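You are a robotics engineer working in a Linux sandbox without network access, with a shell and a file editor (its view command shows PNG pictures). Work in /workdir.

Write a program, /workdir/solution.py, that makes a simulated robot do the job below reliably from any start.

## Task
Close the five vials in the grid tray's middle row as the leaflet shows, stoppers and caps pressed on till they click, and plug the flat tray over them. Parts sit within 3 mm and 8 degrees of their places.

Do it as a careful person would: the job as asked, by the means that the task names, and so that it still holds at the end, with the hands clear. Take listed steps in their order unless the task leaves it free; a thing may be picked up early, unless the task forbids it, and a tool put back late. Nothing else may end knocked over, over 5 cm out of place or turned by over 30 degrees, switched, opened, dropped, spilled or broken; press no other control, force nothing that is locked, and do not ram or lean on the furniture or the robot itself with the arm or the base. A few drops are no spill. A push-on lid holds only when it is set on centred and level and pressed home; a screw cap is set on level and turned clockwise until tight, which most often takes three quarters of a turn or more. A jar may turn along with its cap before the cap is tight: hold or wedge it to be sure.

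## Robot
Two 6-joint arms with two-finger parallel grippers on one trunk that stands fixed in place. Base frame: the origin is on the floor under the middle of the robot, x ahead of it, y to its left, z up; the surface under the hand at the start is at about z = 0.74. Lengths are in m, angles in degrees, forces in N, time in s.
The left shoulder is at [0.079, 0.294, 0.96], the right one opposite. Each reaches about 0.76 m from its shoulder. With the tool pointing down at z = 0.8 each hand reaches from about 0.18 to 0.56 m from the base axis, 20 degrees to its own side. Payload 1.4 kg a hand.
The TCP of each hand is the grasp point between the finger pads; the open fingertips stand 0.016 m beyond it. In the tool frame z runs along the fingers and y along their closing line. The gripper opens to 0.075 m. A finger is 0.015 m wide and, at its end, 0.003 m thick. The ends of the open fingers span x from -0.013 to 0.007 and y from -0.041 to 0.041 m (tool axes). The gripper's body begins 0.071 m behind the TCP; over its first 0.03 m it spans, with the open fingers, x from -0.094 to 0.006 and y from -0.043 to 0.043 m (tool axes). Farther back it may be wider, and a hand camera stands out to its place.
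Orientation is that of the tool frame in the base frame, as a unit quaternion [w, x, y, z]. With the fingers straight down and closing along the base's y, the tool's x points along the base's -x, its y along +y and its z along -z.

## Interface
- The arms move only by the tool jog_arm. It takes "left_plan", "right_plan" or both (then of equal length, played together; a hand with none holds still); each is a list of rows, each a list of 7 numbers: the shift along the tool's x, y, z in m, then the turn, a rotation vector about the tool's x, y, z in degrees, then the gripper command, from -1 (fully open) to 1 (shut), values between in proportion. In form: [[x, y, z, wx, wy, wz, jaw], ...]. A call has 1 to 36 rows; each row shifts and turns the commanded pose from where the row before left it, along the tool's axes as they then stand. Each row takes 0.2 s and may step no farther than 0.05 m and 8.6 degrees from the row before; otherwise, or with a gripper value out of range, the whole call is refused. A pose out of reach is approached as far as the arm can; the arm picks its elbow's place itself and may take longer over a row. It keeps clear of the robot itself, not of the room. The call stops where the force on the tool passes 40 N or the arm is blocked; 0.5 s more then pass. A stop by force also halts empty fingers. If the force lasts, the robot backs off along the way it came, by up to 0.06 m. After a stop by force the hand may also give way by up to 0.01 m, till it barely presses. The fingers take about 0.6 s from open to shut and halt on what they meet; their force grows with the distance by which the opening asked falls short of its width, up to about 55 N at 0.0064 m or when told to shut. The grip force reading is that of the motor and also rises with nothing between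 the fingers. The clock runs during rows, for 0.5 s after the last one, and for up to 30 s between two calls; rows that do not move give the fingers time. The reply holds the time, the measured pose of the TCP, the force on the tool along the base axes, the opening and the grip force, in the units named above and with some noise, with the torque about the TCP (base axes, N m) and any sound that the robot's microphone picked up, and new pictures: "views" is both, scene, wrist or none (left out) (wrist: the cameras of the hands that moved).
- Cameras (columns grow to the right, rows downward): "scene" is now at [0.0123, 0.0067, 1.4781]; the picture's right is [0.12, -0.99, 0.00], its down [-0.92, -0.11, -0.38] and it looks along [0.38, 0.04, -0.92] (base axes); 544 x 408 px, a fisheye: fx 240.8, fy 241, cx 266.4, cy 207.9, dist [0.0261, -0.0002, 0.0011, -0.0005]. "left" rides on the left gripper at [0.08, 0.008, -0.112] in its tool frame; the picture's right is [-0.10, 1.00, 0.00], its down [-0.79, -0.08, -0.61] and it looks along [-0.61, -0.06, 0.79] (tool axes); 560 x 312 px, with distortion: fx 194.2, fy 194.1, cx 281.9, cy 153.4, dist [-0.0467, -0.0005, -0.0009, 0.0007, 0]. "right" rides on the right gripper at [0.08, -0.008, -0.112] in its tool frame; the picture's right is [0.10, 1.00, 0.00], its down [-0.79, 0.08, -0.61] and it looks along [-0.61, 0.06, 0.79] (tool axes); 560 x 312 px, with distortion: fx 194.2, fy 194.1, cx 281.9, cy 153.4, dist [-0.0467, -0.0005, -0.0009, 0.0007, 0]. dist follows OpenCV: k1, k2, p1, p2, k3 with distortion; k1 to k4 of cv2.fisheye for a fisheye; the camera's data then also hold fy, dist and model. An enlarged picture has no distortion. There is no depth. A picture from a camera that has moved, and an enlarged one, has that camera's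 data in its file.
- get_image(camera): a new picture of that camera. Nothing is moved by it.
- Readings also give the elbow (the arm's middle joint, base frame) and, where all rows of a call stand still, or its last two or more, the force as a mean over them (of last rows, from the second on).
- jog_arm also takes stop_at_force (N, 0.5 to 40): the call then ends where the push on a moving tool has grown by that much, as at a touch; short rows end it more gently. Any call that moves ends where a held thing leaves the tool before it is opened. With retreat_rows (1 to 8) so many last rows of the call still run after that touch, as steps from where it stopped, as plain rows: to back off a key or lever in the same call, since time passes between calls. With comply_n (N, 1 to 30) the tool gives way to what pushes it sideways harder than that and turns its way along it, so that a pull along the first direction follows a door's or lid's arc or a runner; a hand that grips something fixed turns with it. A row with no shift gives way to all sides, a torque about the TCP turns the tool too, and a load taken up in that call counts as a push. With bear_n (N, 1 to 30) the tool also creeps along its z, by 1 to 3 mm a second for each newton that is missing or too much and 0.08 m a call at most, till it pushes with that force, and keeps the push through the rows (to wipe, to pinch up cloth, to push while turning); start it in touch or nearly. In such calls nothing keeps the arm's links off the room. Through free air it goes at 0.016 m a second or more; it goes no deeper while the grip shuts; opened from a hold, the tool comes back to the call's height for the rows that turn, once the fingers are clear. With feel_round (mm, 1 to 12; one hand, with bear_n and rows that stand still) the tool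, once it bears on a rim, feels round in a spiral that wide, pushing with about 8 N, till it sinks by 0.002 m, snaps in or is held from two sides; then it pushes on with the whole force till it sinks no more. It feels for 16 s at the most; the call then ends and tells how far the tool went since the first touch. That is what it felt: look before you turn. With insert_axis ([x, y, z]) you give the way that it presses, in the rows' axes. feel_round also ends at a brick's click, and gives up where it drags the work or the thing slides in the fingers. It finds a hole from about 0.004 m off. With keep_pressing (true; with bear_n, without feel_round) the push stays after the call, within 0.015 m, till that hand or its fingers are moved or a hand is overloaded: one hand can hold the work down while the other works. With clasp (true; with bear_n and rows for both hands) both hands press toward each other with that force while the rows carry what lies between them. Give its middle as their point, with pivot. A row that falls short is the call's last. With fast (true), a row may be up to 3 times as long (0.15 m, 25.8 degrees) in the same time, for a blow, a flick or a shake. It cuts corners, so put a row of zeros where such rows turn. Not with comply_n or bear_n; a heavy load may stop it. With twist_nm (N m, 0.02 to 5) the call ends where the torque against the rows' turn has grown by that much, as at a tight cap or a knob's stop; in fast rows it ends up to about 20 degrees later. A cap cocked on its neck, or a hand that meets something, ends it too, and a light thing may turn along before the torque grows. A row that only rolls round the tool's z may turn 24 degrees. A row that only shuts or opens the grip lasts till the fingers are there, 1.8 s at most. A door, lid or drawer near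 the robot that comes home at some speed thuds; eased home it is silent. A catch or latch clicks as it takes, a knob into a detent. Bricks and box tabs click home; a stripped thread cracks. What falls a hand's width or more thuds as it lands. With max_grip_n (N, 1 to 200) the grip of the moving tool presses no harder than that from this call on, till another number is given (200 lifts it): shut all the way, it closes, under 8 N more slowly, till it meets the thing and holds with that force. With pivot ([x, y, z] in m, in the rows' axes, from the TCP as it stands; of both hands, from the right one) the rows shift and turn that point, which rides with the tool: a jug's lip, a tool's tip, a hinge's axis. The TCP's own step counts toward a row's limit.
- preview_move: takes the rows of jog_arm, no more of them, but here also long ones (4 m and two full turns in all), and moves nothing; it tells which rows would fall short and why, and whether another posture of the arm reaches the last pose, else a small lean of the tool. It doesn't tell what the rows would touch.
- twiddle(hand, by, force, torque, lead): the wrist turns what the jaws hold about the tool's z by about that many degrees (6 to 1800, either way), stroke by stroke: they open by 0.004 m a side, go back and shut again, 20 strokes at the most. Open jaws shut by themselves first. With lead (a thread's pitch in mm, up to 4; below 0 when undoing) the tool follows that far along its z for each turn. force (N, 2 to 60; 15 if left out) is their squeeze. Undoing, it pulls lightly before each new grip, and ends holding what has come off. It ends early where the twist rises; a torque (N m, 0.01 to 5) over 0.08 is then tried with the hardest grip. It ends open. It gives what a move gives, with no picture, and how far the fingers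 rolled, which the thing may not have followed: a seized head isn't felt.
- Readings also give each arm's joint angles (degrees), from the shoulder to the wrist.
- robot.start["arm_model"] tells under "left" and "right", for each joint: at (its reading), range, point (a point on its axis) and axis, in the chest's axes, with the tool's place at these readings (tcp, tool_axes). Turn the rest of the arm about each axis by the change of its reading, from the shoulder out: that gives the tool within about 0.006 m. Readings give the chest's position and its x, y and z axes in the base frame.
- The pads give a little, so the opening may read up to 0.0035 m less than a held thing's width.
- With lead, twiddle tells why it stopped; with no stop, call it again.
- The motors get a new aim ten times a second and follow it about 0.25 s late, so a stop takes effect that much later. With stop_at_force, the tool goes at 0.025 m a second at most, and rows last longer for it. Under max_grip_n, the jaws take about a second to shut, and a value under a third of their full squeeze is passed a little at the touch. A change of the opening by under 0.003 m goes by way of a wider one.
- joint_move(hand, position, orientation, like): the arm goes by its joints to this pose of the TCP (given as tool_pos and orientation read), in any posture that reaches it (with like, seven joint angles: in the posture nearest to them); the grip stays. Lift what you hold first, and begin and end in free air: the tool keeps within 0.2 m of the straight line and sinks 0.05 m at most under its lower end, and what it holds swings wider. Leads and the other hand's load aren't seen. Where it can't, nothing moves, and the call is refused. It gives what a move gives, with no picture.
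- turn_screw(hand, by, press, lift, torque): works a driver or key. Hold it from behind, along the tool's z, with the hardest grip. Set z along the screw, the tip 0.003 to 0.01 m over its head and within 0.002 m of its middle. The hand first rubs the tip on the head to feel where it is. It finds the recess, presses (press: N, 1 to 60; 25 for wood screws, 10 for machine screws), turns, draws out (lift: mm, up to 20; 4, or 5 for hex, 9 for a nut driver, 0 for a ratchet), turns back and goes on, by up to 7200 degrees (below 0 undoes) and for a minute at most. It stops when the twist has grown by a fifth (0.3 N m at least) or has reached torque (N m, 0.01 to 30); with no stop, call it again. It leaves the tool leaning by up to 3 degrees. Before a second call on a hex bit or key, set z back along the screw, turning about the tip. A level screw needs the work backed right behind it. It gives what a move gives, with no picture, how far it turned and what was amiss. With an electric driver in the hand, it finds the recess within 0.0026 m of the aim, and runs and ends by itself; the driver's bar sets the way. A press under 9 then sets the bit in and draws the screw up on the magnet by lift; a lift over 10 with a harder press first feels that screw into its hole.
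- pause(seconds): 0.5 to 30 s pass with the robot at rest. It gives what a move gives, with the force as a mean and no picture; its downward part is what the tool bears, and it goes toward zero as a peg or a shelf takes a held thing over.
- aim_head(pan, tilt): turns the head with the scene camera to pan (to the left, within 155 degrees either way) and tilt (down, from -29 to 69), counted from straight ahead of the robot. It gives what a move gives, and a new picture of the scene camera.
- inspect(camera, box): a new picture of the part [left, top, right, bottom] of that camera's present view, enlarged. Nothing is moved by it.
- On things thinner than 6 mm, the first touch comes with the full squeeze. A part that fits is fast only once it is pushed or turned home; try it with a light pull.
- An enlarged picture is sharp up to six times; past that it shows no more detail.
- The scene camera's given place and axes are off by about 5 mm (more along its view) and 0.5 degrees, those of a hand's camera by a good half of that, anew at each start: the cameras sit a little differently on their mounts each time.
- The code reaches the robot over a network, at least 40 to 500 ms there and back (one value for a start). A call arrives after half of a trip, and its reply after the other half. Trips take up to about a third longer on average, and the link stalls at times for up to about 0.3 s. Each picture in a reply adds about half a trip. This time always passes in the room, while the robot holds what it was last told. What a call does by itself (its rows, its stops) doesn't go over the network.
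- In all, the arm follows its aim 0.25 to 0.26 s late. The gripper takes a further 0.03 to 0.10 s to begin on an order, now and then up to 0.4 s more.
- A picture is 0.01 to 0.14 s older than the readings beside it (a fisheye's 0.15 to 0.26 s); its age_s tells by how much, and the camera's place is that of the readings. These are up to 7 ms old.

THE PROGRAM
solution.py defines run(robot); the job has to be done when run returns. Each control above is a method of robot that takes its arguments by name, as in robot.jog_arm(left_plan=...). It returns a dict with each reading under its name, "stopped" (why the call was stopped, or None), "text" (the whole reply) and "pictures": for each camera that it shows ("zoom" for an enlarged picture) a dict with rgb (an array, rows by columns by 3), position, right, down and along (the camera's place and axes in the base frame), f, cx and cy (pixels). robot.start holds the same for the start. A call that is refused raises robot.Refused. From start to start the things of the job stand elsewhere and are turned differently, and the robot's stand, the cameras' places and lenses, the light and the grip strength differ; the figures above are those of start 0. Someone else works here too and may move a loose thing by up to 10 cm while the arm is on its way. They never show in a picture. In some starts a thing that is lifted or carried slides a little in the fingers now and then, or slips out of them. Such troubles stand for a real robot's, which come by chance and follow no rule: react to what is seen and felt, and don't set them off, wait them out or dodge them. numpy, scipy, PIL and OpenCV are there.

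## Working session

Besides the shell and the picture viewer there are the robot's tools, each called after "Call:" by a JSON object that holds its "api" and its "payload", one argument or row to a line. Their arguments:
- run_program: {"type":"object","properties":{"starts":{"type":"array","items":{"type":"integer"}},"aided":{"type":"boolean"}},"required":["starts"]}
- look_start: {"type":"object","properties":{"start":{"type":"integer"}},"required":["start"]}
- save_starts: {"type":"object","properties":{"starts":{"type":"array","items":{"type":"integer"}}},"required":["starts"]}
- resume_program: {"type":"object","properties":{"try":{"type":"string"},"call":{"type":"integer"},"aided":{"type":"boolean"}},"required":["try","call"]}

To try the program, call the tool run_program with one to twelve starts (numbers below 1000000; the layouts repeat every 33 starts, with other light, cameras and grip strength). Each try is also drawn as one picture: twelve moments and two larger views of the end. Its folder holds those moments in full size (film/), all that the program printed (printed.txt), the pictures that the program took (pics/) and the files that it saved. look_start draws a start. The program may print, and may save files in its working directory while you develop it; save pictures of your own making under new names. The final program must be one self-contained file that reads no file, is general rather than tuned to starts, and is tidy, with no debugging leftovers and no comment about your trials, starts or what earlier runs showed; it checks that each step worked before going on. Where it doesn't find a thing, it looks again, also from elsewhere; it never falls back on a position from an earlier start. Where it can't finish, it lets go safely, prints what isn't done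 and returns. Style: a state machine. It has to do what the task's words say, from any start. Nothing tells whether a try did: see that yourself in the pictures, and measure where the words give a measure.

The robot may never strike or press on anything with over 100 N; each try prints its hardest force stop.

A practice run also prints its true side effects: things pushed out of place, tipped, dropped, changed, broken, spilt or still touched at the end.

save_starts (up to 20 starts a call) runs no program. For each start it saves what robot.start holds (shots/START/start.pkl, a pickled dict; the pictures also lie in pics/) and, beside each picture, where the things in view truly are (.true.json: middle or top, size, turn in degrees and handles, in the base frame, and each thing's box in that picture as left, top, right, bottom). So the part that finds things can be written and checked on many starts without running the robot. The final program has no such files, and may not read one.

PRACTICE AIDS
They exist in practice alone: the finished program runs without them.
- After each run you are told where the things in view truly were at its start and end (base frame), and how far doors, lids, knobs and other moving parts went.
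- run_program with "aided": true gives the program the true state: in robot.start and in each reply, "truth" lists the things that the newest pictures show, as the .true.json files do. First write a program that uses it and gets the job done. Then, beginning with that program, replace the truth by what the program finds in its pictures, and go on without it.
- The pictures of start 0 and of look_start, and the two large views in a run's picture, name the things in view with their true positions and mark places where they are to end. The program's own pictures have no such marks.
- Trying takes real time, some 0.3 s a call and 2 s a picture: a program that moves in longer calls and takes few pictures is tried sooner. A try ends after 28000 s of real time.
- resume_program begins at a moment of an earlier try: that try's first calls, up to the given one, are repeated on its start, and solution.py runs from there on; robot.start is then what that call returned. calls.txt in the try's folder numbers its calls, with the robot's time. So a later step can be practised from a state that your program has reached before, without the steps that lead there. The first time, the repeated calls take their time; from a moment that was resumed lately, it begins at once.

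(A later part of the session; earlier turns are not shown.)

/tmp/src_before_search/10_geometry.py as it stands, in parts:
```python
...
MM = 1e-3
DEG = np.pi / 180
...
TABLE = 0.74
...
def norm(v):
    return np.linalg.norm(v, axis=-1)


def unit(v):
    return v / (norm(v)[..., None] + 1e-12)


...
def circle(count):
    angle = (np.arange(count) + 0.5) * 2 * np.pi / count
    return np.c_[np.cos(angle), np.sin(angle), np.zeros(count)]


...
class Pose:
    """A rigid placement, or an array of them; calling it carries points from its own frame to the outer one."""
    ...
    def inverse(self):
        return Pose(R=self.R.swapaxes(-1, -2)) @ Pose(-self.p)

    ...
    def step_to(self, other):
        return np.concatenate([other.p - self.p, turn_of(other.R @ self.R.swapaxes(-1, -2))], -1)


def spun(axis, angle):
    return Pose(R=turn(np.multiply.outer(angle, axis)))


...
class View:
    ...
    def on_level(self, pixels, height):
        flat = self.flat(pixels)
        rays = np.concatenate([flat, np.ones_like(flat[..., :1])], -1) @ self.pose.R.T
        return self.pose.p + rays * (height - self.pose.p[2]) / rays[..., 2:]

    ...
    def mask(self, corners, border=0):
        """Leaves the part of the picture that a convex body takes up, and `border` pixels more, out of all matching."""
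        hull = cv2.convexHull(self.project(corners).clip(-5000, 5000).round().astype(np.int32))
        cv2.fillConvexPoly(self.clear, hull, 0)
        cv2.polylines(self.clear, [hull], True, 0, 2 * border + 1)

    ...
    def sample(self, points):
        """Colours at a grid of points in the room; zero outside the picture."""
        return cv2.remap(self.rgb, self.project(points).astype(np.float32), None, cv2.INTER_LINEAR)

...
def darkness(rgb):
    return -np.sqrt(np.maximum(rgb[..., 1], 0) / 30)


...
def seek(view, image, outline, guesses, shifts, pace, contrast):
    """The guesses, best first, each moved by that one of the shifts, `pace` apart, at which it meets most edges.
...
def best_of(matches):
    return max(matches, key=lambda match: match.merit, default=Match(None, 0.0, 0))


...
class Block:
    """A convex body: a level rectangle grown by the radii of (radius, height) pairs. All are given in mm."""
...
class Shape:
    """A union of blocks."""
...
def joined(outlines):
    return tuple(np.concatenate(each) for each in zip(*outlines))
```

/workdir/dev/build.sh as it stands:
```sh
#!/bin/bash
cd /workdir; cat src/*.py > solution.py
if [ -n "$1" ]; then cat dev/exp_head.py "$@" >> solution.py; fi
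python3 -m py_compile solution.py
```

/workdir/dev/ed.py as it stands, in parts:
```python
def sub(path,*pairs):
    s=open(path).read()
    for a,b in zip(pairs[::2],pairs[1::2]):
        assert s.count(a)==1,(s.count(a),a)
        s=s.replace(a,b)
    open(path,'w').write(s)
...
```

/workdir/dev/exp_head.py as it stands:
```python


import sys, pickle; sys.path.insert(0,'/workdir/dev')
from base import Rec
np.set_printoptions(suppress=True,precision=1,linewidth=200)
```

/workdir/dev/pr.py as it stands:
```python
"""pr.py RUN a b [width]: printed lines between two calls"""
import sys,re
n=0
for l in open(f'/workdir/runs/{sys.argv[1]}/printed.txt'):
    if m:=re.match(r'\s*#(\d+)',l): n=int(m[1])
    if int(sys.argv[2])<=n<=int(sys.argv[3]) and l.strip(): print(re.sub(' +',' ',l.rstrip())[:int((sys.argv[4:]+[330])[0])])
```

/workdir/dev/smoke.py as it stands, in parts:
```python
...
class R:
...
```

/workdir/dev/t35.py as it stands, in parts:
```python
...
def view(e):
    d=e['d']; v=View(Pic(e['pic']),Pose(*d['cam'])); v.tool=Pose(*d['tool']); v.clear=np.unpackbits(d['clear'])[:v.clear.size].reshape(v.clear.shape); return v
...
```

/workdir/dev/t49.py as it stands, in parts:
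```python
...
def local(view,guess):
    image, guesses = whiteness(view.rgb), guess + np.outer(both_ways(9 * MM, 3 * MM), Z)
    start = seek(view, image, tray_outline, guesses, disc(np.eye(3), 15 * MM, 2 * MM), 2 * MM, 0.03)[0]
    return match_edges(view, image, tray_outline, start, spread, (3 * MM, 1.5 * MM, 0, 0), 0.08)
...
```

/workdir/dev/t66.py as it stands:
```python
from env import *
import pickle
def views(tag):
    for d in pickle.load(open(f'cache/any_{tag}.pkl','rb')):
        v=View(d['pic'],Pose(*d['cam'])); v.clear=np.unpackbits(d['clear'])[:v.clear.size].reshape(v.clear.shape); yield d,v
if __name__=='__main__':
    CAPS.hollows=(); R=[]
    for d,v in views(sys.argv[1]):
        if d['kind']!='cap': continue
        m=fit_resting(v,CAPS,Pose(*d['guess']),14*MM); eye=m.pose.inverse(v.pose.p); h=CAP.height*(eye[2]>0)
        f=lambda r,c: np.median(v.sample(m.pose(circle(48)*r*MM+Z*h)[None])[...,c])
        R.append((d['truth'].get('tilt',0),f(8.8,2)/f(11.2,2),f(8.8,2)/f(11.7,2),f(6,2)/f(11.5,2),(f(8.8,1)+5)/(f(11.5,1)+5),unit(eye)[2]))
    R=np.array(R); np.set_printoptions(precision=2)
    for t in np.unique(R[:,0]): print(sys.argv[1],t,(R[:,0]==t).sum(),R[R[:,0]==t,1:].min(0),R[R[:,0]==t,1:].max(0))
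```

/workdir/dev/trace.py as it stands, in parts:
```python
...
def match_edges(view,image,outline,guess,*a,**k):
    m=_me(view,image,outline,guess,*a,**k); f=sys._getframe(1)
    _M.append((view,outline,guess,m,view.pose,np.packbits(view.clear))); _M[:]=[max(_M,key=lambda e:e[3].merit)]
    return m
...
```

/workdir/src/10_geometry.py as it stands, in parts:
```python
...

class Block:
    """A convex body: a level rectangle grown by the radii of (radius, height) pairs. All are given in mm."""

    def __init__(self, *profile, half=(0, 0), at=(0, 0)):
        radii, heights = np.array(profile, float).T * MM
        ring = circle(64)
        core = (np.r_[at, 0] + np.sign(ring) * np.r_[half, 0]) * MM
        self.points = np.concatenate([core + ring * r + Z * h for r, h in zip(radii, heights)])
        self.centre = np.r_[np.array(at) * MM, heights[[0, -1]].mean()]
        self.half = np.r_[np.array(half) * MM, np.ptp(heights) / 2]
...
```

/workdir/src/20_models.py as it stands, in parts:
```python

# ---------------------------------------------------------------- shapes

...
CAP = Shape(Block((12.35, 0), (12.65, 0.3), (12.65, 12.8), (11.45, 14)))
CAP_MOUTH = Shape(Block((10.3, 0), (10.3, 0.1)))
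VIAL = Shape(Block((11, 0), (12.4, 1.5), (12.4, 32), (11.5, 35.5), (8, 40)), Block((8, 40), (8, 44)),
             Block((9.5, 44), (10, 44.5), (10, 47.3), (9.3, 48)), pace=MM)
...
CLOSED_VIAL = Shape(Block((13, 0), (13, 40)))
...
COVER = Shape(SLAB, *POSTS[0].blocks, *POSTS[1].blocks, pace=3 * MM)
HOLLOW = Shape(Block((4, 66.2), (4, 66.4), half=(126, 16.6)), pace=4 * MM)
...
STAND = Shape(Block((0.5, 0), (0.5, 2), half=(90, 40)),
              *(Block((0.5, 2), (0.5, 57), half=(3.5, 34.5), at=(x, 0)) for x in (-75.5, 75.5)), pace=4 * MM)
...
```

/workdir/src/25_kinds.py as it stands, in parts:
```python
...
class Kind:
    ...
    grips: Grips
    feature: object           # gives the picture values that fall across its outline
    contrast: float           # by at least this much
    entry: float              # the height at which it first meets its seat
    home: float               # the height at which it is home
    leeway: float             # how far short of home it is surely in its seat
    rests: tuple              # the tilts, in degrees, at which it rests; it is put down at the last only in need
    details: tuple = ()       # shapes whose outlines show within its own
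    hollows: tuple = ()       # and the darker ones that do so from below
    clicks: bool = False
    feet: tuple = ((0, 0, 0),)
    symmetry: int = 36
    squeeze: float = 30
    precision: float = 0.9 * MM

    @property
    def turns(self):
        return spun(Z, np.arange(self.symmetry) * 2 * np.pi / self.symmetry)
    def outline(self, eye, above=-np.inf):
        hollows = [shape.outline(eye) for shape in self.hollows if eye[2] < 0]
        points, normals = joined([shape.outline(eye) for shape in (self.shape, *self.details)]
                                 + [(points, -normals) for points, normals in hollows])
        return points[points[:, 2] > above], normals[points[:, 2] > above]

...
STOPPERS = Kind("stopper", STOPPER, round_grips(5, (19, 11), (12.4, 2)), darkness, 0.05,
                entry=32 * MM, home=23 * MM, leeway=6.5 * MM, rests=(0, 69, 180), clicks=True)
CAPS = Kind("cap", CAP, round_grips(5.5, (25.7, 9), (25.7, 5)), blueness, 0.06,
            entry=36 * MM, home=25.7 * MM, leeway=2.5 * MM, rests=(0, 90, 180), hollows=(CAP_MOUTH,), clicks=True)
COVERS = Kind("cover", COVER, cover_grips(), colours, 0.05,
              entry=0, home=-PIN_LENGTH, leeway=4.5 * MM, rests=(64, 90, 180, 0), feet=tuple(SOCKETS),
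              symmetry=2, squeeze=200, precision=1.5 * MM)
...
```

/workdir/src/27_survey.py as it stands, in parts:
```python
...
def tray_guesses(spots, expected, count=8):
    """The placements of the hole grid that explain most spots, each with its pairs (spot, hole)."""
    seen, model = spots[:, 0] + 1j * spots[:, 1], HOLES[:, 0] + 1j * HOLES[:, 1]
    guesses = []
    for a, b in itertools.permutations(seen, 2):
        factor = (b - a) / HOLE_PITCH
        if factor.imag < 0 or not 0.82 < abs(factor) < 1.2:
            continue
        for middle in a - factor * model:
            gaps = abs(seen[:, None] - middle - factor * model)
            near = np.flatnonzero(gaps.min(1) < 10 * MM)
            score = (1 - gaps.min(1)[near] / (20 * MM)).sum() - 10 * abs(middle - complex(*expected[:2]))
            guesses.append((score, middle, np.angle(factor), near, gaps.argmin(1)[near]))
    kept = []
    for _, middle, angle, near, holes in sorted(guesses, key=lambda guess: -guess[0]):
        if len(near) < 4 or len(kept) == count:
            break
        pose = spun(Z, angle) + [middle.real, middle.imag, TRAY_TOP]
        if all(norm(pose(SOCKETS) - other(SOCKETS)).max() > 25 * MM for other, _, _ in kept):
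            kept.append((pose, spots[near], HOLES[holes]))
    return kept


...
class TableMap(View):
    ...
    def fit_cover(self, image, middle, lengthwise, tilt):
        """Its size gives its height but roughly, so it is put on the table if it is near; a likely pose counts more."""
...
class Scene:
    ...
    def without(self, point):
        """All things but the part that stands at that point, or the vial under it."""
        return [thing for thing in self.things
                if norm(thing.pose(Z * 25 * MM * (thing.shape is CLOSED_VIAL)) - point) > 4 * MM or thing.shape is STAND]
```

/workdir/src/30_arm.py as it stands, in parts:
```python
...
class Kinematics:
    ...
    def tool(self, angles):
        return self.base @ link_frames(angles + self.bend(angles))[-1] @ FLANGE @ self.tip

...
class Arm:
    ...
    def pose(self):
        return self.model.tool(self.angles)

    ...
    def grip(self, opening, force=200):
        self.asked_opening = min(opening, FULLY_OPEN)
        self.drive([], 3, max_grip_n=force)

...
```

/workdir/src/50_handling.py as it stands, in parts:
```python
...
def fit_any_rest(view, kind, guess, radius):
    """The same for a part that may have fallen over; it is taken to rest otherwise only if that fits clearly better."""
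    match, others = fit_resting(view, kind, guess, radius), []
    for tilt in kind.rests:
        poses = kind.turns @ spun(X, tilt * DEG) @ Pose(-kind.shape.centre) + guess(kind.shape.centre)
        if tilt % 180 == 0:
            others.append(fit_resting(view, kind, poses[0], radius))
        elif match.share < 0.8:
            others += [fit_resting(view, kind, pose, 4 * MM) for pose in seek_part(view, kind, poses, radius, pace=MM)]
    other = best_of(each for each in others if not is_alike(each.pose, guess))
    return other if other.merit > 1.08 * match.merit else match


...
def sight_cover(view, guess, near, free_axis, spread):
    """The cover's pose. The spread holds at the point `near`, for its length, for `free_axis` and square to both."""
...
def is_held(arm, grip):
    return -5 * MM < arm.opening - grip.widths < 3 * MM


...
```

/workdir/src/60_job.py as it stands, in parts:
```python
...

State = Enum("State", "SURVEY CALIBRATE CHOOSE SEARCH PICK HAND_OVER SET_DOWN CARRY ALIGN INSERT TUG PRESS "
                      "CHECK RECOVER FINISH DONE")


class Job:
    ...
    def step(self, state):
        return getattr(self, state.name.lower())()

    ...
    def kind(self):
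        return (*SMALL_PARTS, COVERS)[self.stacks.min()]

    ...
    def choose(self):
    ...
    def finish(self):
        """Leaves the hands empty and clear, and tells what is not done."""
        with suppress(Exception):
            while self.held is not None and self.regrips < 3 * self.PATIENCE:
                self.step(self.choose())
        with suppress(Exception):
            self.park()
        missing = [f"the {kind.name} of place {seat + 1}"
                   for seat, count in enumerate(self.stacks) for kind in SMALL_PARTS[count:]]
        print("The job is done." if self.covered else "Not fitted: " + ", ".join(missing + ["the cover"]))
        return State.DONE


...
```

```bash
cd /workdir/dev; export OMP_NUM_THREADS=1 OPENBLAS_NUM_THREADS=1
python3 - <<'E'
from ed import *
sub('../src/20_models.py','CAP_MOUTH = Shape(Block((10.3, 0), (10.3, 0.1)))\n','')
sub('../src/25_kinds.py','''    hollows: tuple = ()       # and the darker ones that do so from below
''','','''        hollows = [shape.outline(eye) for shape in self.hollows if eye[2] < 0]
        points, normals = joined([shape.outline(eye) for shape in (self.shape, *self.details)]
                                 + [(points, -normals) for points, normals in hollows])
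''','''        points, normals = joined([shape.outline(eye) for shape in (self.shape, *self.details)])
''',' hollows=(CAP_MOUTH,),','')
sub('../src/10_geometry.py','return -np.sqrt(np.maximum(rgb[..., 1], 0) / 30)','return -np.sqrt(rgb[..., 1:].max(-1, initial=0) / 30)')
sub('../src/50_handling.py','''    return other if other.merit > 1.08 * match.merit else match
''','''    match = other if other.merit > 1.08 * match.merit else match
    return match._replace(pose=right_way_round(view, match.pose)) if kind is CAPS else match


def right_way_round(view, cap):
    """A cap's outline hardly tells its ends apart, but its mouth is much darker than its rim."""
    facing = unit(cap.inverse(view.pose.p) - CAP.centre)[2]
    rings = np.array([circle(48) * 8.8 * MM, circle(48) * 11.5 * MM]) + Z * CAP.height * (facing > 0)
    middle, rim = np.median(view.sample(cap(rings))[..., 1], 1) + 5
    agrees = abs(facing) < 0.25 or (middle < 0.7 * rim) == (facing < 0)
    return cap if agrees else cap @ Pose(Z * CAP.height) @ spun(X, np.pi)
''')
E
cat > t67.py <<'E'
"""replay fit_any_rest"""
from t66 import *
for tag in sys.argv[1:]:
    bad=[];n=0;S=[]
    for d,v in views(tag):
        if d['kind']=='vial': continue
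        K={'cap':CAPS,'stopper':STOPPERS}[d['kind']]; m=fit_any_rest(v,K,Pose(*d['guess']),14*MM); n+=1; S.append(m.share)
        if abs(m.pose.tilt/DEG-d['truth'].get('tilt',0))>10 or m.share<.8: bad.append(f"{d['run'][14:]}:{d['n']}{d['kind'][0]} {d['truth'].get('tilt',0)}/{m.pose.tilt/DEG:.0f} ({m.share:.2f})")
    print(tag,n,np.mean(S),*bad,sep='; ',flush=True)
E
time python3 t67.py 036 035
python3 pr.py 036_start52 594 645 230; python3 tl.py 036_start52 604 612 stopper | cut -c1-150
```

```text
036; 227; 0.9456403033803708; 100:1076c 0/0 (0.71); 100:1107c 0/0 (0.68); 108:977c 0/1 (0.80); 112:912c 43/0 (0.70); 112:931c 43/0 (0.80); 112:933c 43/0 (0.61); 55:539s 69/69 (0.74); 70:614s 180/0 (0.99); 70:856c 0/0 (0.78); 71:685s 69/69 (0.78); 81:661s 180/179 (0.75); 81:692s 69/69 (0.63); 99:561s 180/69 (0.72); 99:563s 180/180 (0.77); 99:565s 180/0 (0.71); 99:570s 180/0 (0.77); 99:575s 180/180 (0.68); 99:577s 180/180 (0.79); 99:579s 180/69 (0.75); 99:581s 180/180 (0.75); 99:583s 180/69 (0.74); 99:587s 180/0 (0.97); 99:591s 180/69 (0.75); 99:593s 180/69 (0.74); 99:595s 180/0 (0.94); 99:597s 180/180 (0.73); 99:599s 180/180 (0.75); 99:601s 180/180 (0.68)
035; 116; 0.9880232242965384
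 #595 any [-6.7 -4.7 5.2] [42.7 68.4 99.7] tilt 68.9 0.98 110
 plan right seat table cost 25.6 part [534.6 -92.3 745.5] tilt 69 slant 85 [-12.1 0. 15.1] [ 26. 66. -37. 46. -9. -1.] [ -2. 30. 33. 11. 8. -56.]
#595 t=942 PICK stopper [2 2 1 1 2]
 #597 any [ 0.7 0. -1.3] [ 0. -0.1 -0.1] tilt 68.8 0.97 116
 #606 resting [-1. -0.7 -2.6] [ 0. -0. -0.1] tilt 68.8 0.98 116
pick: the fingers have not closed on the stopper
#611 t=994 RECOVER stopper [2 2 1 1 2]
#613 t=997 SURVEY stopper [2 2 1 1 2]
 seen [0, 2, 5, 1] tray [623.4 -68.4 768. ] 90.5
#621 t=1004 CHOOSE stopper [2 2 1 1 2]
 plan right seat 2 cost 1.9 part [540.2 -88.8 740. ] tilt 0 slant 42 [-6.8 0. 22.2] [ 27. 47. 9. -4. -18. 19.] [ 25. 58. -26. 19. -16. 16.]
#621 t=1004 PICK stopper [2 2 1 1 2]
 #624 any [-6.3 -1.5 5.2] [42.6 68.5 99.9] tilt 68.9 0.99 111
 plan right seat table cost 26.4 part [534. -90.4 745.5] tilt 69 slant 85 [-12.1 0. 15.1] [ 26. 66. -37. 46. -9. -1.] [ 11. 51. -8. 45. 17. -82.]
#624 t=1020 PICK stopper [2 2 1 1 2]
 #626 any [ 1.3 -2. -1.4] [ 0. -0.1 0. ] tilt 68.8 0.97 115
 #634 resting [-0.4 -0.5 -2.9] [ 0.1 -0.1 -0.4] tilt 68.7 0.97 115
pick: the fingers have not closed on the stopper
#639 t=1068 RECOVER stopper [2 2 1 1 2]
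#641 t=1071 SURVEY stopper [2 2 1 1 2]
 seen [0, 1, 5, 1] tray [623.6 -68.3 768. ] 90.5
604 jog_arm  right 1 t 983 [545.4 -91.1 778.4] w 32.8 g 1 [-1.1  0.1  7. ]   ([622.0, 17.0, 798.0], 0, -153.0)
605 jog_arm  right 4 t 984 [544.9 -91.9 775. ] w 32.8 g 0 [ 0.5  3.4 18.4]   ([622.0, 17.0, 798.0], 0, -153.0)
606 inspect right ([622.0, 17.0, 798.0], 0, -153.0)
607 jog_arm  right 4 t 986 [543.3 -93.2 770.3] w 32.8 g 0 [-6.8  2.4 28.5]   ([622.0, 17.0, 798.0], 0, -153.0)
608 jog_arm  right 2 t 988 [545.3 -91.5 776.4] w 32.8 g 0 [-9.4 -3.5  7.5]   ([622.0, 17.0, 798.0], 0, -153.0)
609 jog_arm  right 3 t 990 [546.5 -97.5 777.9] w 0.1 g 46 [-9.1 -5.3  8.2]   ([622.0, 17.0, 798.0], 0, -153.0)
610 jog_arm  right 4 t 992 [545.7 -94.2 778.4] w 28.9 g 0 [-5.  -3.4 -0.1]   ([622.0, 17.0, 798.0], 0, -152.0)
611 jog_arm  right 6 t 994 [544.6 -94.5 798.7] w 28.9 g 0 [ 0.1 -0.2 -3.9]   ([622.0, 17.0, 798.0], 0, -152.0)
612 jog_arm  right 1 t 995 [542.2 -93.7 797.3] w 28.9 g 0 [ 6.8  4.1 -0.4]   ([622.0, 17.0, 798.0], 0, -152.0)
real	7m30.957s
user	6m53.412s
sys	0m36.421s
```

```bash
cd /workdir; sed -n 1,308p src/10_geometry.py
```

```text
"""Closes five vials in the grid tray's middle row and plugs the cover tray over them."""
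import itertools
import re
from collections import namedtuple
from contextlib import suppress
from dataclasses import dataclass
from enum import Enum
from functools import partial

import cv2
import numpy as np
from scipy.ndimage import map_coordinates, minimum_filter1d
from scipy.optimize import linear_sum_assignment
from scipy.spatial.distance import cdist
from scipy.spatial.transform import Rotation

MM = 1e-3
DEG = np.pi / 180
X, Y, Z = np.eye(3)
TABLE = 0.74


class Trouble(Exception):
    """A step did not work out as expected."""


# ---------------------------------------------------------------- geometry

def norm(v):
    return np.linalg.norm(v, axis=-1)


def unit(v):
    return v / (norm(v)[..., None] + 1e-12)


def wrap(angle, period=2 * np.pi):
    return (angle + period / 2) % period - period / 2


def bearing(v):
    return np.arctan2(v[..., 1], v[..., 0])


def turn(rotvec):
    return Rotation.from_rotvec(np.array(rotvec).reshape(-1, 3)).as_matrix().reshape(np.shape(rotvec) + (3,))


def turn_of(matrix):
    return Rotation.from_matrix(matrix.reshape(-1, 3, 3)).as_rotvec().reshape(matrix.shape[:-1])


def combinations(*values):
    """One flat array for each list of values; together they run through every combination."""
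    return [each.ravel() for each in np.meshgrid(*values, indexing="ij")]


def circle(count):
    angle = (np.arange(count) + 0.5) * 2 * np.pi / count
    return np.c_[np.cos(angle), np.sin(angle), np.zeros(count)]


def beyond(a, b):
    """The signed distance from a body that is bounded by two surfaces at right angles, given those from each."""
    return np.where((a > 0) & (b > 0), np.hypot(a, b), np.maximum(a, b))


class Pose:
    """A rigid placement, or an array of them; calling it carries points from its own frame to the outer one."""

    def __init__(self, p=(0.0, 0.0, 0.0), R=np.eye(3)):
        count = np.broadcast_shapes(np.shape(p)[:-1], np.shape(R)[:-2])
        self.p, self.R = np.zeros(count + (3,)) + p, np.zeros(count + (3, 3)) + R

    @staticmethod
    def stack(poses):
        return Pose(np.concatenate([pose.p.reshape(-1, 3) for pose in poses]),
                    np.concatenate([pose.R.reshape(-1, 3, 3) for pose in poses]))

    def __call__(self, points):
        return points @ self.R.swapaxes(-1, -2) + (self.p if np.ndim(points) == 1 else self.p[..., None, :])

    def __matmul__(self, other):
        return Pose((self.R @ other.p[..., None])[..., 0] + self.p, self.R @ other.R)

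    def __add__(self, shift):
        return Pose(self.p + shift, self.R)

    def __getitem__(self, index):
        return Pose(self.p[index], self.R[index])

    def __len__(self):
        return len(self.p)

    @property
    def inverse(self):
        return Pose(R=self.R.swapaxes(-1, -2)) @ Pose(-self.p)

    @property
    def axis(self):
        return self.R[..., 2]

    @property
    def tilt(self):
        return np.arccos(np.clip(self.R[..., 2, 2], -1, 1))

    def stepped(self, step):
        return Pose(self.p + step[..., :3], turn(step[..., 3:]) @ self.R)

    def step_to(self, other):
        return np.concatenate([other.p - self.p, turn_of(other.R @ self.R.swapaxes(-1, -2))], -1)


def spun(axis, angle):
    return Pose(R=turn(np.multiply.outer(angle, axis)))


def leaning(heading, pitch):
    """The tool with a level closing line and the fingers `pitch` off straight down, toward `heading`."""
    return spun(Z, heading) @ spun(Y, np.pi - pitch)


def robust_fit(residual, x, spread, scale, rounds=3):
    """Gauss-Newton with Cauchy weights and a zero-mean prior of the given spread."""
    for _ in range(rounds):
        r = residual(x)
        jacobian = np.stack([(residual(x + 1e-6 * e) - r) / 1e-6 for e in np.eye(len(x))], 1)
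        weighted = jacobian.T / (scale ** 2 + r ** 2)
        x = x - np.linalg.solve(weighted @ jacobian + np.diag(spread ** -2.0), weighted @ r + x / spread ** 2)
    return x


# ---------------------------------------------------------------- pictures

class View:
    """A picture with its lens and the pose (right, down, along) of its camera."""

    def __init__(self, picture, pose=None):
        self.rgb = np.asarray(picture["rgb"], np.float32)
        self.size = np.array(self.rgb.shape[1::-1])
        self.focal = np.array([picture["f"], picture.get("fy", picture["f"])])
        self.centre = np.array([picture["cx"], picture["cy"]]) - 0.5
        self.model = picture.get("model")
        self.dist = np.array(picture.get("dist", ()), float)
        u, _, v = np.linalg.svd(np.array([picture[axis] for axis in ("right", "down", "along")]).T)
        self.pose = Pose(picture["position"], u @ v) if pose is None else pose
        self.clear = np.pad(np.ones(self.size[::-1] - 6, np.uint8), 3)
        self.tool = None

    def pixels(self, flat):
        """Pixels of points on the camera's plane at unit depth."""
        k, r2 = self.dist, (flat ** 2).sum(-1, keepdims=True)
        if self.model == "fisheye":
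            r = np.sqrt(r2) + 1e-12
            a = np.arctan(r)
            flat = flat * a / r * (1 + k[0] * a ** 2 + k[1] * a ** 4 + k[2] * a ** 6 + k[3] * a ** 8)
        elif len(k):
            r2 = np.minimum(r2, 5.0)
            skew = k[[3, 2]]
            flat = flat * (1 + k[0] * r2 + k[1] * r2 ** 2 + k[4] * r2 ** 3 + 2 * (flat @ skew)[..., None]) + skew * r2
        return self.centre + self.focal * flat

    def flat(self, pixels):
        flat = (np.asarray(pixels, float) - self.centre) / self.focal
        if not len(self.dist):
            return flat
        undistort = cv2.fisheye.undistortPoints if self.model == "fisheye" else cv2.undistortPoints
        return undistort(flat.reshape(-1, 1, 2), np.eye(3), self.dist).reshape(flat.shape)

    def project(self, points):
        local = (np.asarray(points) - self.pose.p) @ self.pose.R
        return self.pixels(local[..., :2] / np.maximum(local[..., 2:], 1e-3))

    def on_level(self, pixels, height):
        flat = self.flat(pixels)
        rays = np.concatenate([flat, np.ones_like(flat[..., :1])], -1) @ self.pose.R.T
        return self.pose.p + rays * (height - self.pose.p[2]) / rays[..., 2:]

    def shows(self, pixels):
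        at = np.clip(pixels + 0.5, 0, self.size - 1).astype(int)
        return self.clear[at[..., 1], at[..., 0]] > 0

    def mask(self, corners, border=0):
        """Leaves the part of the picture that a convex body takes up, and `border` pixels more, out of all matching."""
        hull = cv2.convexHull(self.project(corners).clip(-5000, 5000).round().astype(np.int32))
        cv2.fillConvexPoly(self.clear, hull, 0)
        cv2.polylines(self.clear, [hull], True, 0, 2 * border + 1)

    def hide(self, shape, pose, border=2):
        for block in shape.blocks:
            self.mask(pose(block.points), border)

    def sample(self, points):
        """Colours at a grid of points in the room; zero outside the picture."""
        return cv2.remap(self.rgb, self.project(points).astype(np.float32), None, cv2.INTER_LINEAR)

    def scale_at(self, point):
        """Pixels per metre at a point."""
        return self.focal[0] / max((point - self.pose.p) @ self.pose.R[:, 2], 0.02)

    def box_around(self, point, radius):
        """The box whose enlargement shows `radius` round the point."""
        local = self.pose.inverse(point)
        middle, half = local[:2] / local[2], radius / local[2]
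        wanted = np.r_[middle - half, middle + half]
        box = np.r_[self.pixels(middle) - 5, self.pixels(middle) + 5]
        gain = 0.7 * self.focal[0] / (1 + (middle @ middle + half if self.model == "fisheye" else 0))
        for _ in range(12):
            corners = self.flat(box[[[0, 1], [2, 1], [0, 3], [2, 3]]])
            box += gain * (wanted - np.r_[corners.min(0), corners.max(0)])
            box = np.clip(box, [0, 0, 16, 16], np.r_[self.size - 16, self.size])
        return [int(round(v)) for v in box]


def blueness(rgb):
    return (rgb[..., 2] - rgb[..., 1]) / 100


def darkness(rgb):
    return -np.sqrt(rgb[..., 1:].max(-1, initial=0) / 30)


def whiteness(rgb):
    return rgb.min(-1) / 150


def greyness(rgb):
    return 4 * (rgb[..., 0] - rgb[..., 1]) / (rgb[..., 1] + 30)


def colours(rgb):
    """Brightness and two hues, for glass, whose edges may go either way."""
    red, green, blue = np.moveaxis(np.log(np.maximum(rgb, 0) + 20), -1, 0)
    return np.dstack([green, 2 * (red - green), 2 * (blue - green)])


def find_edges(image, pixels, normals, reach):
    """Along each normal: the offset of the steepest fall (of colour pictures, change) and its size."""
    pace = 0.25 if reach <= 4 else 0.5
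    gap = int(round(2 / pace))
    offsets = np.arange(-reach - 1, reach + 1.01, pace)
    at = pixels[:, None] + normals[:, None] * offsets[:, None]
    layers = np.moveaxis(np.atleast_3d(image), 2, 0)
    profiles = np.stack([map_coordinates(layer, [at[..., 1], at[..., 0]], order=1, mode="nearest")
                         for layer in layers], -1)
    fall = profiles[:, :-gap] - profiles[:, gap:]
    fall = fall[..., 0] if len(layers) == 1 else norm(fall)
    offsets = offsets[gap // 2:-gap // 2]
    peak = (fall * (1 - 0.4 * (offsets / reach) ** 2)).argmax(1)
    size = fall[np.arange(len(peak)), peak]
    weight = np.clip(fall - 0.5 * size[:, None], 0, None) * (abs(offsets - offsets[peak, None]) < 2.5) + 1e-9
    return weight @ offsets / weight.sum(1), size


def drawn(view, outline, pose):
    """A model's edge points, their pixels and their outward normals in the picture."""
    eye = pose.inverse(view.pose.p)
    points, outward = outline(eye)
    ahead = (pose(points) - view.pose.p) @ view.pose.axis > 15 * MM
    points, outward = points[ahead], outward[ahead]
    pixels = view.project(pose(points))
    along = view.project(pose(points + 1e-5 * unit(np.cross(points - eye, outward)))) - pixels
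    return points, pixels, unit(np.c_[along[:, 1], -along[:, 0]])


def seek(view, image, outline, guesses, shifts, pace, contrast):
    """The guesses, best first, each moved by that one of the shifts, `pace` apart, at which it meets most edges.

    Guesses count a little less the farther they are turned from the first.
    """
    down, right = np.gradient(np.atleast_3d(cv2.GaussianBlur(image, (0, 0), 0.8)), axis=(0, 1))
    power = 1 if image.ndim == 2 else 2
    fall = ((-right - 1j * down) ** power).sum(2) * view.clear
    fall = (fall / (abs(fall) + (contrast / power ** 2) ** power)).astype(np.complex64)
    fall = cv2.GaussianBlur(fall[..., None].view(np.float32), (0, 0), 0.6 * pace * view.scale_at(guesses.p[0]))
    found = []
    for guess in guesses:
        points, _, normals = (each[::1 + len(each) // 150] for each in drawn(view, outline, guess))
        at = np.clip(view.project(guess(points) + shifts[:, None]) + 0.5, 0, view.size - 1).astype(int)
        scores = (fall.view(np.complex64)[at[..., 1], at[..., 0], 0] @ (normals @ [1, -1j]) ** power).real
        trust = 1 - 0.04 * np.tanh(norm(guesses[0].step_to(guess)[3:]) / (10 * DEG))
        found.append((trust * scores.max() / max(len(points), 1), guess + shifts[scores.argmax()]))
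    return [pose for _, pose in sorted(found, key=lambda each: -each[0])]


def disc(axes, radius, pace):
    """Shifts all over a disc in the plane of the first two axes."""
    steps = np.arange(-(radius // pace), radius // pace + 1) * pace
    shifts = np.stack(combinations(steps, steps), -1)
    return shifts[norm(shifts) <= radius] @ axes[:, :2].T


def both_ways(most, pace):
    """Zero, and then steps to either side."""
    return np.r_[0, np.outer(np.arange(pace, 1.001 * most, pace), [1, -1]).ravel()]


class Match(namedtuple("Match", "pose share count")):
    """A fitted pose, with the share and the number of the model's edge points that the picture bears out."""

    @property
    def merit(self):
        return self.count * self.share


def best_of(matches):
    return max(matches, key=lambda match: match.merit, default=Match(None, 0.0, 0))
```

```bash
cd /workdir/dev; export OMP_NUM_THREADS=1 OPENBLAS_NUM_THREADS=1; python3 pr.py 036_start108 1120 1266 210 | cut -c1-210 | head -60; grep -h "seen \[" ../runs/036_start115/printed.txt | awk '{print $7,$8}' | tr '\n' ' '
```

```text
 #1121 cover [0.3 4.7 1.1] [ 0.5 -0.1 0.6] tilt 178.7 0.86 170 [ -2.9 -14.1 -4.4] 164 0.2
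#1131 t=1568 HAND_OVER cover [3 3 3 3 3]
 #1134 cover [-4.9 3.9 12.3] [-12.8 7.2 0.8] tilt 106.5 0.72 125 [-6.3 -7.9 -1.6] 107 -0.1
 #1142 cover [-0.5 -2.4 2.3] [-0.9 0.4 0.6] tilt 97.9 0.81 145 [-6.4 -9.8 -0.5] 97 -0.2
hand_over: the right arm stopped short (out of reach)
#1153 t=1632 RECOVER cover [3 3 3 3 3]
#1153 t=1632 SURVEY cover [3 3 3 3 3]
 seen [0, 0, 0, 0] tray [506.4 -89.1 768. ] 100.7
#1162 t=1642 CHOOSE cover [3 3 3 3 3]
 plan left seat air cost 6.4 part [506.4 -89.1 757.7] tilt 0 slant 90 [-40.7 -28. 60.7] [-33. 100. -78. 157. -15. -91.] [-23. 8. 41. -16. -35. 92.]
#1162 t=1642 HAND_OVER cover [3 3 3 3 3]
 #1165 cover [ 7.9 1.5 -2.1] [0.7 0.5 0.7] tilt 37.8 0.71 175 [ -3.8 -10. -4.4] 37 0.1
 #1170 cover [-6.9 3.6 4.5] [-0. -0.5 0.5] tilt 34.5 0.7 213 [-10.8 -5.9 0.8] 34 0.3
 plan right seat 2 cost 1.0 part [422.8 30.5 869.8] tilt 35 slant 45 [-21. 0. 66.6] [ 23. 39. -13. 37. 51. -10.] [ 13. 55. -27. 58. 46. -84.]
#1180 t=1699 CARRY cover [3 3 3 3 3]
 #1182 cover [1.1 0.3 3.5] [ 0.7 -0.6 -0.4] tilt 0.5 0.9 201 [-9.2 -8.1 1.9] 1 0.8
 #1182 tray [0.2 0.1 0. ] [-0. -0. -0.] tilt 0.0 0.98 129
#1182 t=1702 ALIGN cover [3 3 3 3 3]
 #1184 cover [ 1.1 -0.2 4.3] [ 0.7 -0.7 -0.4] tilt 0.1 0.89 195 [-9.9 -8.8 2.6] 1 0.0
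 #1184 tray [-0.4 -0.2 0. ] [-0. 0. 0.] tilt 0.0 0.98 122
 #1192 cover [ 0.7 -0.6 3.2] [ 0.9 -0.4 -0.3] tilt 0.7 0.88 192 [-9.7 -8. 2.5] 0 1.0
 #1192 tray [0. 0.1 0. ] [-0. 0. 0.] tilt 0.0 0.96 119
#1192 t=1721 INSERT cover [3 3 3 3 3]
 lower (-0.3 0.1 13.1|-2) (-0.1 0.0 12.6|1) (0.7 -0.1 12.1|2) (2.6 1.0 10.4|3) (2.2 0.9 9.7|3) (2.2 1.1 7.2|3) (1.4 0.6 5.5|2) (0.2 0.3 5.0|5) (0.8 0.4 5.0|8) turn 1.4 w 53.8
 lower turn 0.0 w 53.8
 lower turn 0.0 w 53.8
 lower turn 0.0 w 53.7
 #1205 cover [ 1.3 -0.6 6.1] [ 2.1 0.2 -0.4] tilt 3.7 0.86 189 [-9.8 -7.9 3.2] 3 0.4
 #1205 tray [0.5 0.2 0. ] [-0. 0. -0.] tilt 0.0 0.98 121
#1206 t=1745 ALIGN cover [3 3 3 3 3]
 #1208 cover [ 0.6 -0.7 3.3] [ 2. 0.5 -0.3] tilt 0.7 0.9 197 [-9.7 -8.4 3.2] 1 0.4
 #1208 tray [-0.3 1.2 0. ] [-0. 0. 0.1] tilt 0.0 0.98 122
 #1216 cover [0. 0.5 3. ] [ 1.6 0.1 -0.4] tilt 0.7 0.9 199 [-10.3 -8.9 2.9] 1 0.5
 #1216 tray [-0.4 -0.3 0. ] [-0. 0. 0.] tilt 0.0 0.96 119
#1216 t=1759 INSERT cover [3 3 3 3 3]
 lower (-0.4 -0.8 16.2|-4) (-0.0 -0.1 14.6|-2) (1.9 -0.3 13.8|-1) (2.1 -1.7 13.7|-1) (0.8 -1.6 13.2|-0) (1.3 -0.7 12.1|1) (0.9 -1.2 11.5|2) (2.0 0.3 10.3|3) (2.7 1.1 8.9|2) (2.8 1.1 7.9|2) (2.9 1.2 7.4|3) (2.2 
 lower turn 0.0 w 53.7
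 lower turn 0.0 w 53.7
 lower turn 0.0 w 53.7
 #1235 cover [0.9 1.3 7.1] [ 2.1 -0. -0.3] tilt 3.1 0.89 190 [-9.7 -8.1 2.8] 3 0.5
 #1235 tray [ 0.1 -0. 0. ] [-0. 0. 0.] tilt 0.0 0.98 121
#1236 t=1788 ALIGN cover [3 3 3 3 3]
 #1238 cover [ 0.9 -0.6 2.5] [ 0.1 -0.3 -0.2] tilt 1.6 0.94 205 [-9.1 -8.2 2.4] 2 0.2
 #1238 tray [-0. -0. 0.] [-0. 0. -0.] tilt 0.0 0.97 119
 #1246 cover [ 0.6 -1.4 2.1] [ 0.2 -0.2 -0.2] tilt 0.5 0.89 194 [-10. -8. 2.4] 0 -0.1
 #1246 tray [-0.1 -0. 0. ] [-0. 0. 0.] tilt 0.0 0.99 123
#1246 t=1801 INSERT cover [3 3 3 3 3]
 lower (-0.2 1.3 13.6|-3) (-0.1 -0.8 13.9|-2) (0.3 -1.7 13.4|-0) (1.5 1.5 9.5|-1) (0.7 1.5 8.8|-1) (1.3 1.4 6.7|-2) (1.1 1.5 4.6|-2) (0.4 1.4 3.0|-1) (0.4 1.2 0.8|-1) (0.5 1.4 0.4|2) (0.3 1.5 -0.3|4) (0.9 1.6 -
 #1260 cover [ 1.3 -1.8 5. ] [-0.5 -0.6 -0.2] tilt 1.0 0.92 196 [-9.6 -7.8 2.1] 1 0.1
 #1260 tray [ 0.1 -0. 0. ] [-0. 0. -0.] tilt 0.0 0.94 116
#1263 t=1825 CHECK cover [3 3 3 3 3]
 #1266 cover [ 0.8 -0.3 -0.3] [-0.3 0.1 -0.1] tilt 0.3 0.91 350 [-7.9 -9.1 0.9] 0 -0.3
 #1266 tray [0.3 0.2 0. ] [-0. 0. 0.] tilt 0.0 0.97 120
#1266 t=1834 FINISH cover [3 3 3 3 3]
The job is done.
END; [3 3 3 3 3]; True; {'pick': 20, 'insert': 22, 'press': 5, 'search': 1, 'set_down': 1, 'hand_over': 2}; #437 carry: ('the stopper has slipped out of the fingers'); #594 carry: ('the stopper has slipped out 
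[634.5 8.3 [634.6 8.2 [634.6 8.2 [635.3 7.9 [636.3 8.2 [637.2 7.9 [637.3 7.9 [637.6 7.9 [637.6 7.9 [638.6 7.9 [637.6 7.9 [637.7 7.9 [638.5 7.9 [637. 8.2 [637.8 7.8 [637.8 7.9 [637.9 7.9 [638.7 7.8 [637.9 7.9 [638. 7.9 [638.1 7.9 [638.2 7.9 [638.2 7.9 
```

```bash
cd /workdir; dev/build.sh; python3 - <<'E'
import ast,re,collections
s=open('solution.py').read(); t=ast.parse(s)
loads=collections.Counter()
for n in ast.walk(t):
    if isinstance(n,ast.Name) and isinstance(n.ctx,ast.Load): loads[n.id]+=1
    if isinstance(n,ast.Attribute) and isinstance(n.ctx,ast.Load): loads[n.attr]+=1
for n in ast.walk(t):
    nm=None
    if isinstance(n,(ast.FunctionDef,ast.ClassDef)): nm=n.name
    if isinstance(n,ast.Name) and isinstance(n.ctx,ast.Store): nm=n.id
    if isinstance(n,ast.Attribute) and isinstance(n.ctx,ast.Store): nm=n.attr
    if isinstance(n,ast.alias): nm=n.asname or n.name
    if nm and not loads[nm] and not nm.startswith('_'): print('unused',nm,end='; ')
print()
for f in ast.walk(t):
    if isinstance(f,ast.FunctionDef):
        used={n.id for n in ast.walk(f) if isinstance(n,ast.Name) and isinstance(n.ctx,ast.Load)}
        for nm in [a.arg for a in f.args.args]+[n.id for n in ast.walk(f) if isinstance(n,ast.Name) and isinstance(n.ctx,ast.Store)]:
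            if nm not in used and nm!='_': print('local',f.name,nm)
E
awk 'length>120{print FILENAME":"FNR": "$0}' src/*.py; python3 -m pyflakes solution.py 2>&1 | head -3; wc solution.py
```

```text
unused search; unused calibrate; unused pick; unused hand_over; unused carry; unused align; unused tug; unused press; unused check; unused set_down; unused recover; unused finish; 
src/10_geometry.py:366:         corners = self.points[cv2.convexHull((local[:, 1:] / local[:, :1]).astype(np.float32), returnPoints=False)[:, 0]]
src/20_models.py:48:     return joined([shape.outline(eye) for shape in (COVER, HOLLOW) if shape is COVER or eye[2] > COVER.height + 20 * MM])
src/25_kinds.py:55:         grips.costs[some] += np.where(gaps.min(1) > 0, 3 * np.exp(-gaps[:, hand[:, 2] < -0.07].min(1) / (5 * MM)), np.inf)
src/27_survey.py:16:     return cv2.morphologyEx(mask.astype(np.uint8), cv2.MORPH_OPEN, cv2.getStructuringElement(cv2.MORPH_ELLIPSE, (size, size)))
src/27_survey.py:97:             sums = cv2.resize(np.dstack([logs, bare]) * bare[..., None], None, fx=1 / 8, fy=1 / 8, interpolation=cv2.INTER_AREA)
src/27_survey.py:148:                 matches += [self.fit_cover(image, middle, lengthwise, tilt) for tilt in (-64, 64, *range(-165, 181, 15))]
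src/27_survey.py:156:         guesses = seek(self, image, STAND.outline, Pose(places[:1]), places - places[0], 5 * MM, 0.05) if len(places) else []
src/27_survey.py:182:                 match = match_edges(self, image, kind.shape.outline, Pose(self.on_level(spot, TABLE + height) - Z * height),
src/27_survey.py:277:         """Where a part may be: where one was seen, at patches of its colour, on the grid tray, or elsewhere on the table."""
src/27_survey.py:292:                 if norm(thing.pose(Z * 25 * MM * (thing.shape is CLOSED_VIAL)) - point) > 4 * MM or thing.shape is STAND]
src/30_arm.py:175:         """Corrects for the joints' friction till a point of the tool is where it would be at `goal`, or the hand is held up."""
src/30_arm.py:233:                                     [0.02] * 3 + [0.5 * DEG] * 3, (6 * MM, 3 * MM, MM, 0, 0), 0.12) for shift in (0, 4, -4))
src/40_planning.py:35:     """The lowest way to `goal` that keeps `margin` from all things but near its ends, else the one that is least tight."""
src/40_planning.py:44:         angles = np.concatenate([np.linspace(a, b, 2 + int(abs(b - a).max() / DEG)) for a, b in zip(corners, corners[1:])])
src/40_planning.py:130:     """Chooses arm and grip for parts of one kind; where no single grip will do, by way of the table or the other hand."""
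src/40_planning.py:143:         costs = np.where(allowed, self.noise * self.random.random((len(self.arms), len(grips.poses), len(parts))), np.inf)
src/40_planning.py:225:         """The way to a new grip on the part that the arm holds or, if that is very awkward, to a seat in the old one."""
src/50_handling.py:136:     match = best_of(match_edges(view, image, hollow_cover_outline, guess, spread, (3 * MM, 1.5 * MM, 0, 0), COVERS.contrast,
src/50_handling.py:146:     return tool.inverse @ sight_cover(view, tool @ held, tool.p, tool.R[:, 1], [4 * MM, 1.2 * MM, 4 * MM, 0.14, 0.3, 0.008])
src/50_handling.py:202:     More than `touch` above that place it should be in free air, so the force that is read there is the joints' friction.
src/60_job.py:74:         return (is_held(self.arm, self.plan.grip) and norm(self.held.inverse.step_to(self.plan.grip.poses)[3:]) < 14 * DEG
src/60_job.py:132:         """Finds the part in the fingers. The cover is too large for the hand's camera; the head's picture is given back."""
python3.13: No module named pyflakes
  2042  12431 101041 solution.py
```

```bash
cd /workdir/dev; python3 - <<'E'
from ed import *
sub('../src/10_geometry.py',
'''        corners = self.points[cv2.convexHull((local[:, 1:] / local[:, :1]).astype(np.float32), returnPoints=False)[:, 0]]
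''','''        hull = cv2.convexHull((local[:, 1:] / local[:, :1]).astype(np.float32), returnPoints=False)
        corners = self.points[hull[:, 0]]
''','''class Block:
''','''# ---------------------------------------------------------------- bodies

class Block:
''')
sub('../src/20_models.py','# ---------------------------------------------------------------- shapes',"# ---------------------------------------------------------------- the things' shapes",
'''    return joined([shape.outline(eye) for shape in (COVER, HOLLOW) if shape is COVER or eye[2] > COVER.height + 20 * MM])
''','''    shapes = (COVER, HOLLOW) if eye[2] > COVER.height + 20 * MM else (COVER,)
    return joined([shape.outline(eye) for shape in shapes])
''')
sub('../src/25_kinds.py',
'''        grips.costs[some] += np.where(gaps.min(1) > 0, 3 * np.exp(-gaps[:, hand[:, 2] < -0.07].min(1) / (5 * MM)), np.inf)
''','''        body_gaps = gaps[:, hand[:, 2] < -0.07].min(1)
        grips.costs[some] += np.where(gaps.min(1) > 0, 3 * np.exp(-body_gaps / (5 * MM)), np.inf)
''')
sub('../src/27_survey.py',
'''    return cv2.morphologyEx(mask.astype(np.uint8), cv2.MORPH_OPEN, cv2.getStructuringElement(cv2.MORPH_ELLIPSE, (size, size)))
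''','''    brush = cv2.getStructuringElement(cv2.MORPH_ELLIPSE, (size, size))
    return cv2.morphologyEx(mask.astype(np.uint8), cv2.MORPH_OPEN, brush)
''',
'''            sums = cv2.resize(np.dstack([logs, bare]) * bare[..., None], None, fx=1 / 8, fy=1 / 8, interpolation=cv2.INTER_AREA)
''','''            sums = np.dstack([logs, bare]) * bare[..., None]
            sums = cv2.resize(sums, None, fx=1 / 8, fy=1 / 8, interpolation=cv2.INTER_AREA)
''',
'''                matches += [self.fit_cover(image, middle, lengthwise, tilt) for tilt in (-64, 64, *range(-165, 181, 15))]
''','''                matches += [self.fit_cover(image, middle, lengthwise, tilt)
                            for tilt in (-64, 64, *range(-165, 181, 15))]
''',
'''        guesses = seek(self, image, STAND.outline, Pose(places[:1]), places - places[0], 5 * MM, 0.05) if len(places) else []
''','''        guesses = []
        if len(places):
            guesses += seek(self, image, STAND.outline, Pose(places[:1]), places - places[0], 5 * MM, 0.05)
''',
'''                match = match_edges(self, image, kind.shape.outline, Pose(self.on_level(spot, TABLE + height) - Z * height),
                                    self.ON_TABLE * [1, 1, 1, 1, 1, 1e-3], (4 * MM, 0), 2 * kind.contrast)
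''','''                guess = Pose(self.on_level(spot, TABLE + height) - Z * height)
                match = match_edges(self, image, kind.shape.outline, guess, self.ON_TABLE * [1, 1, 1, 1, 1, 1e-3],
                                    (4 * MM, 0), 2 * kind.contrast)
''',
'''"""Where a part may be: where one was seen, at patches of its colour, on the grid tray, or elsewhere on the table."""''',
'''"""Where a part may be: where one was seen, at patches of its colour, on the grid tray, or round about."""''',
'''        return [thing for thing in self.things
                if norm(thing.pose(Z * 25 * MM * (thing.shape is CLOSED_VIAL)) - point) > 4 * MM or thing.shape is STAND]
''','''        return [thing for thing in self.things if thing.shape is STAND
                or norm(thing.pose(Z * 25 * MM * (thing.shape is CLOSED_VIAL)) - point) > 4 * MM]
''')
sub('../src/30_arm.py',
'''"""Corrects for the joints' friction till a point of the tool is where it would be at `goal`, or the hand is held up."""''',
'''"""Corrects for friction till a point of the tool is where it would be at `goal`, or the hand is held up."""''',
'''                                    [0.02] * 3 + [0.5 * DEG] * 3, (6 * MM, 3 * MM, MM, 0, 0), 0.12) for shift in (0, 4, -4))
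''','''                                    [0.02] * 3 + [0.5 * DEG] * 3, (6 * MM, 3 * MM, MM, 0, 0), 0.12)
                        for shift in (0, 4, -4))
''')
sub('../src/40_planning.py',
'''"""The lowest way to `goal` that keeps `margin` from all things but near its ends, else the one that is least tight."""''',
'''"""The lowest way to `goal` that keeps `margin` from all things but near its ends, else the least tight one."""''',
'''        angles = np.concatenate([np.linspace(a, b, 2 + int(abs(b - a).max() / DEG)) for a, b in zip(corners, corners[1:])])
''','''        angles = np.concatenate([np.linspace(a, b, 2 + int(abs(b - a).max() / DEG))
                                 for a, b in zip(corners, corners[1:])])
''',
'''"""Chooses arm and grip for parts of one kind; where no single grip will do, by way of the table or the other hand."""''',
'''"""Chooses arm and grip for parts of one kind; where no one grip will do, by way of the table or other hand."""''',
'''        costs = np.where(allowed, self.noise * self.random.random((len(self.arms), len(grips.poses), len(parts))), np.inf)
''','''        noise = self.noise * self.random.random((len(self.arms), len(grips.poses), len(parts)))
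        costs = np.where(allowed, noise, np.inf)
''',
'''"""The way to a new grip on the part that the arm holds or, if that is very awkward, to a seat in the old one."""''',
'''"""The way to a new grip on the held part or, if that is very awkward, to a seat in the old one."""''')
sub('../src/50_handling.py',
'''    match = best_of(match_edges(view, image, hollow_cover_outline, guess, spread, (3 * MM, 1.5 * MM, 0, 0), COVERS.contrast,
                                np.c_[np.cross(free_axis, third), free_axis, third], start, guess.inverse(pivot.p))
                    for start in [guess] + starts[:12])
''','''    axes = np.c_[np.cross(free_axis, third), free_axis, third]
    match = best_of(match_edges(view, image, hollow_cover_outline, guess, spread, (3 * MM, 1.5 * MM, 0, 0),
                                COVERS.contrast, axes, start, guess.inverse(pivot.p))
                    for start in [guess] + starts[:12])
''',
'''    return tool.inverse @ sight_cover(view, tool @ held, tool.p, tool.R[:, 1], [4 * MM, 1.2 * MM, 4 * MM, 0.14, 0.3, 0.008])
''','''    spread = [4 * MM, 1.2 * MM, 4 * MM, 0.14, 0.3, 0.008]
    return tool.inverse @ sight_cover(view, tool @ held, tool.p, tool.R[:, 1], spread)
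''',
"    More than `touch` above that place it should be in free air, so the force that is read there is the joints' friction.",
"    More than `touch` above that place it should be in free air, so the force read there is the joints' friction.")
sub('../src/60_job.py',
'''        return (is_held(self.arm, self.plan.grip) and norm(self.held.inverse.step_to(self.plan.grip.poses)[3:]) < 14 * DEG
''','''        slip = norm(self.held.inverse.step_to(self.plan.grip.poses)[3:])
        return (is_held(self.arm, self.plan.grip) and slip < 14 * DEG
''',
'''"""Finds the part in the fingers. The cover is too large for the hand's camera; the head's picture is given back."""''',
'''"""Finds the part in the fingers. The long cover takes the head's camera, whose picture is then given back."""''',
'''State = Enum("State", "SURVEY CALIBRATE CHOOSE SEARCH PICK HAND_OVER SET_DOWN CARRY ALIGN INSERT TUG PRESS "
                      "CHECK RECOVER FINISH DONE")
''','''class State(Enum):
    SURVEY = auto()           # park the arms, and find all things with the head's camera
    CALIBRATE = auto()        # learn how far an arm's readings are off
    CHOOSE = auto()           # plan the next part's way: vials, then stoppers, then caps, then the cover
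    SEARCH = auto()           # look for it with the hands' cameras
    PICK = auto()             # take it up
    HAND_OVER = auto()        # pass it to the other hand, for a new grip
    SET_DOWN = auto()         # put it on the table, for a new grip
    CARRY = auto()            # bring it over its seat
    ALIGN = auto()            # centre it there by sight
    INSERT = auto()           # set it in
    TUG = auto()              # try whether a cap is fast
    PRESS = auto()            # press it home with the fingertips
    CHECK = auto()            # see that it is home
    RECOVER = auto()          # back off after a trouble
    FINISH = auto()           # let go, park and report
    DONE = auto()
''',
'''        with suppress(Exception):
            while self.held is not None and self.regrips < 3 * self.PATIENCE:
                self.step(self.choose())
''','''        while self.held is not None and self.troubles < 2 * self.PATIENCE:
            self.troubles += 1
            with suppress(Exception):
                self.step(self.choose())
''')
sub('../src/10_geometry.py','from enum import Enum','from enum import Enum, auto')
E
cd ..; awk 'length>120{print FILENAME":"FNR": "$0}' src/*.py; export OMP_NUM_THREADS=1 OPENBLAS_NUM_THREADS=1; dev/build.sh dev/trace.py && python3 dev/smoke.py 031_start43 30 | tail -4
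```

```text
   learn 3.7 1.1
smoke ok
[ 0.8 -0.1 -1.8 -2.8 -0.9  0. ] 3.7M	.
```

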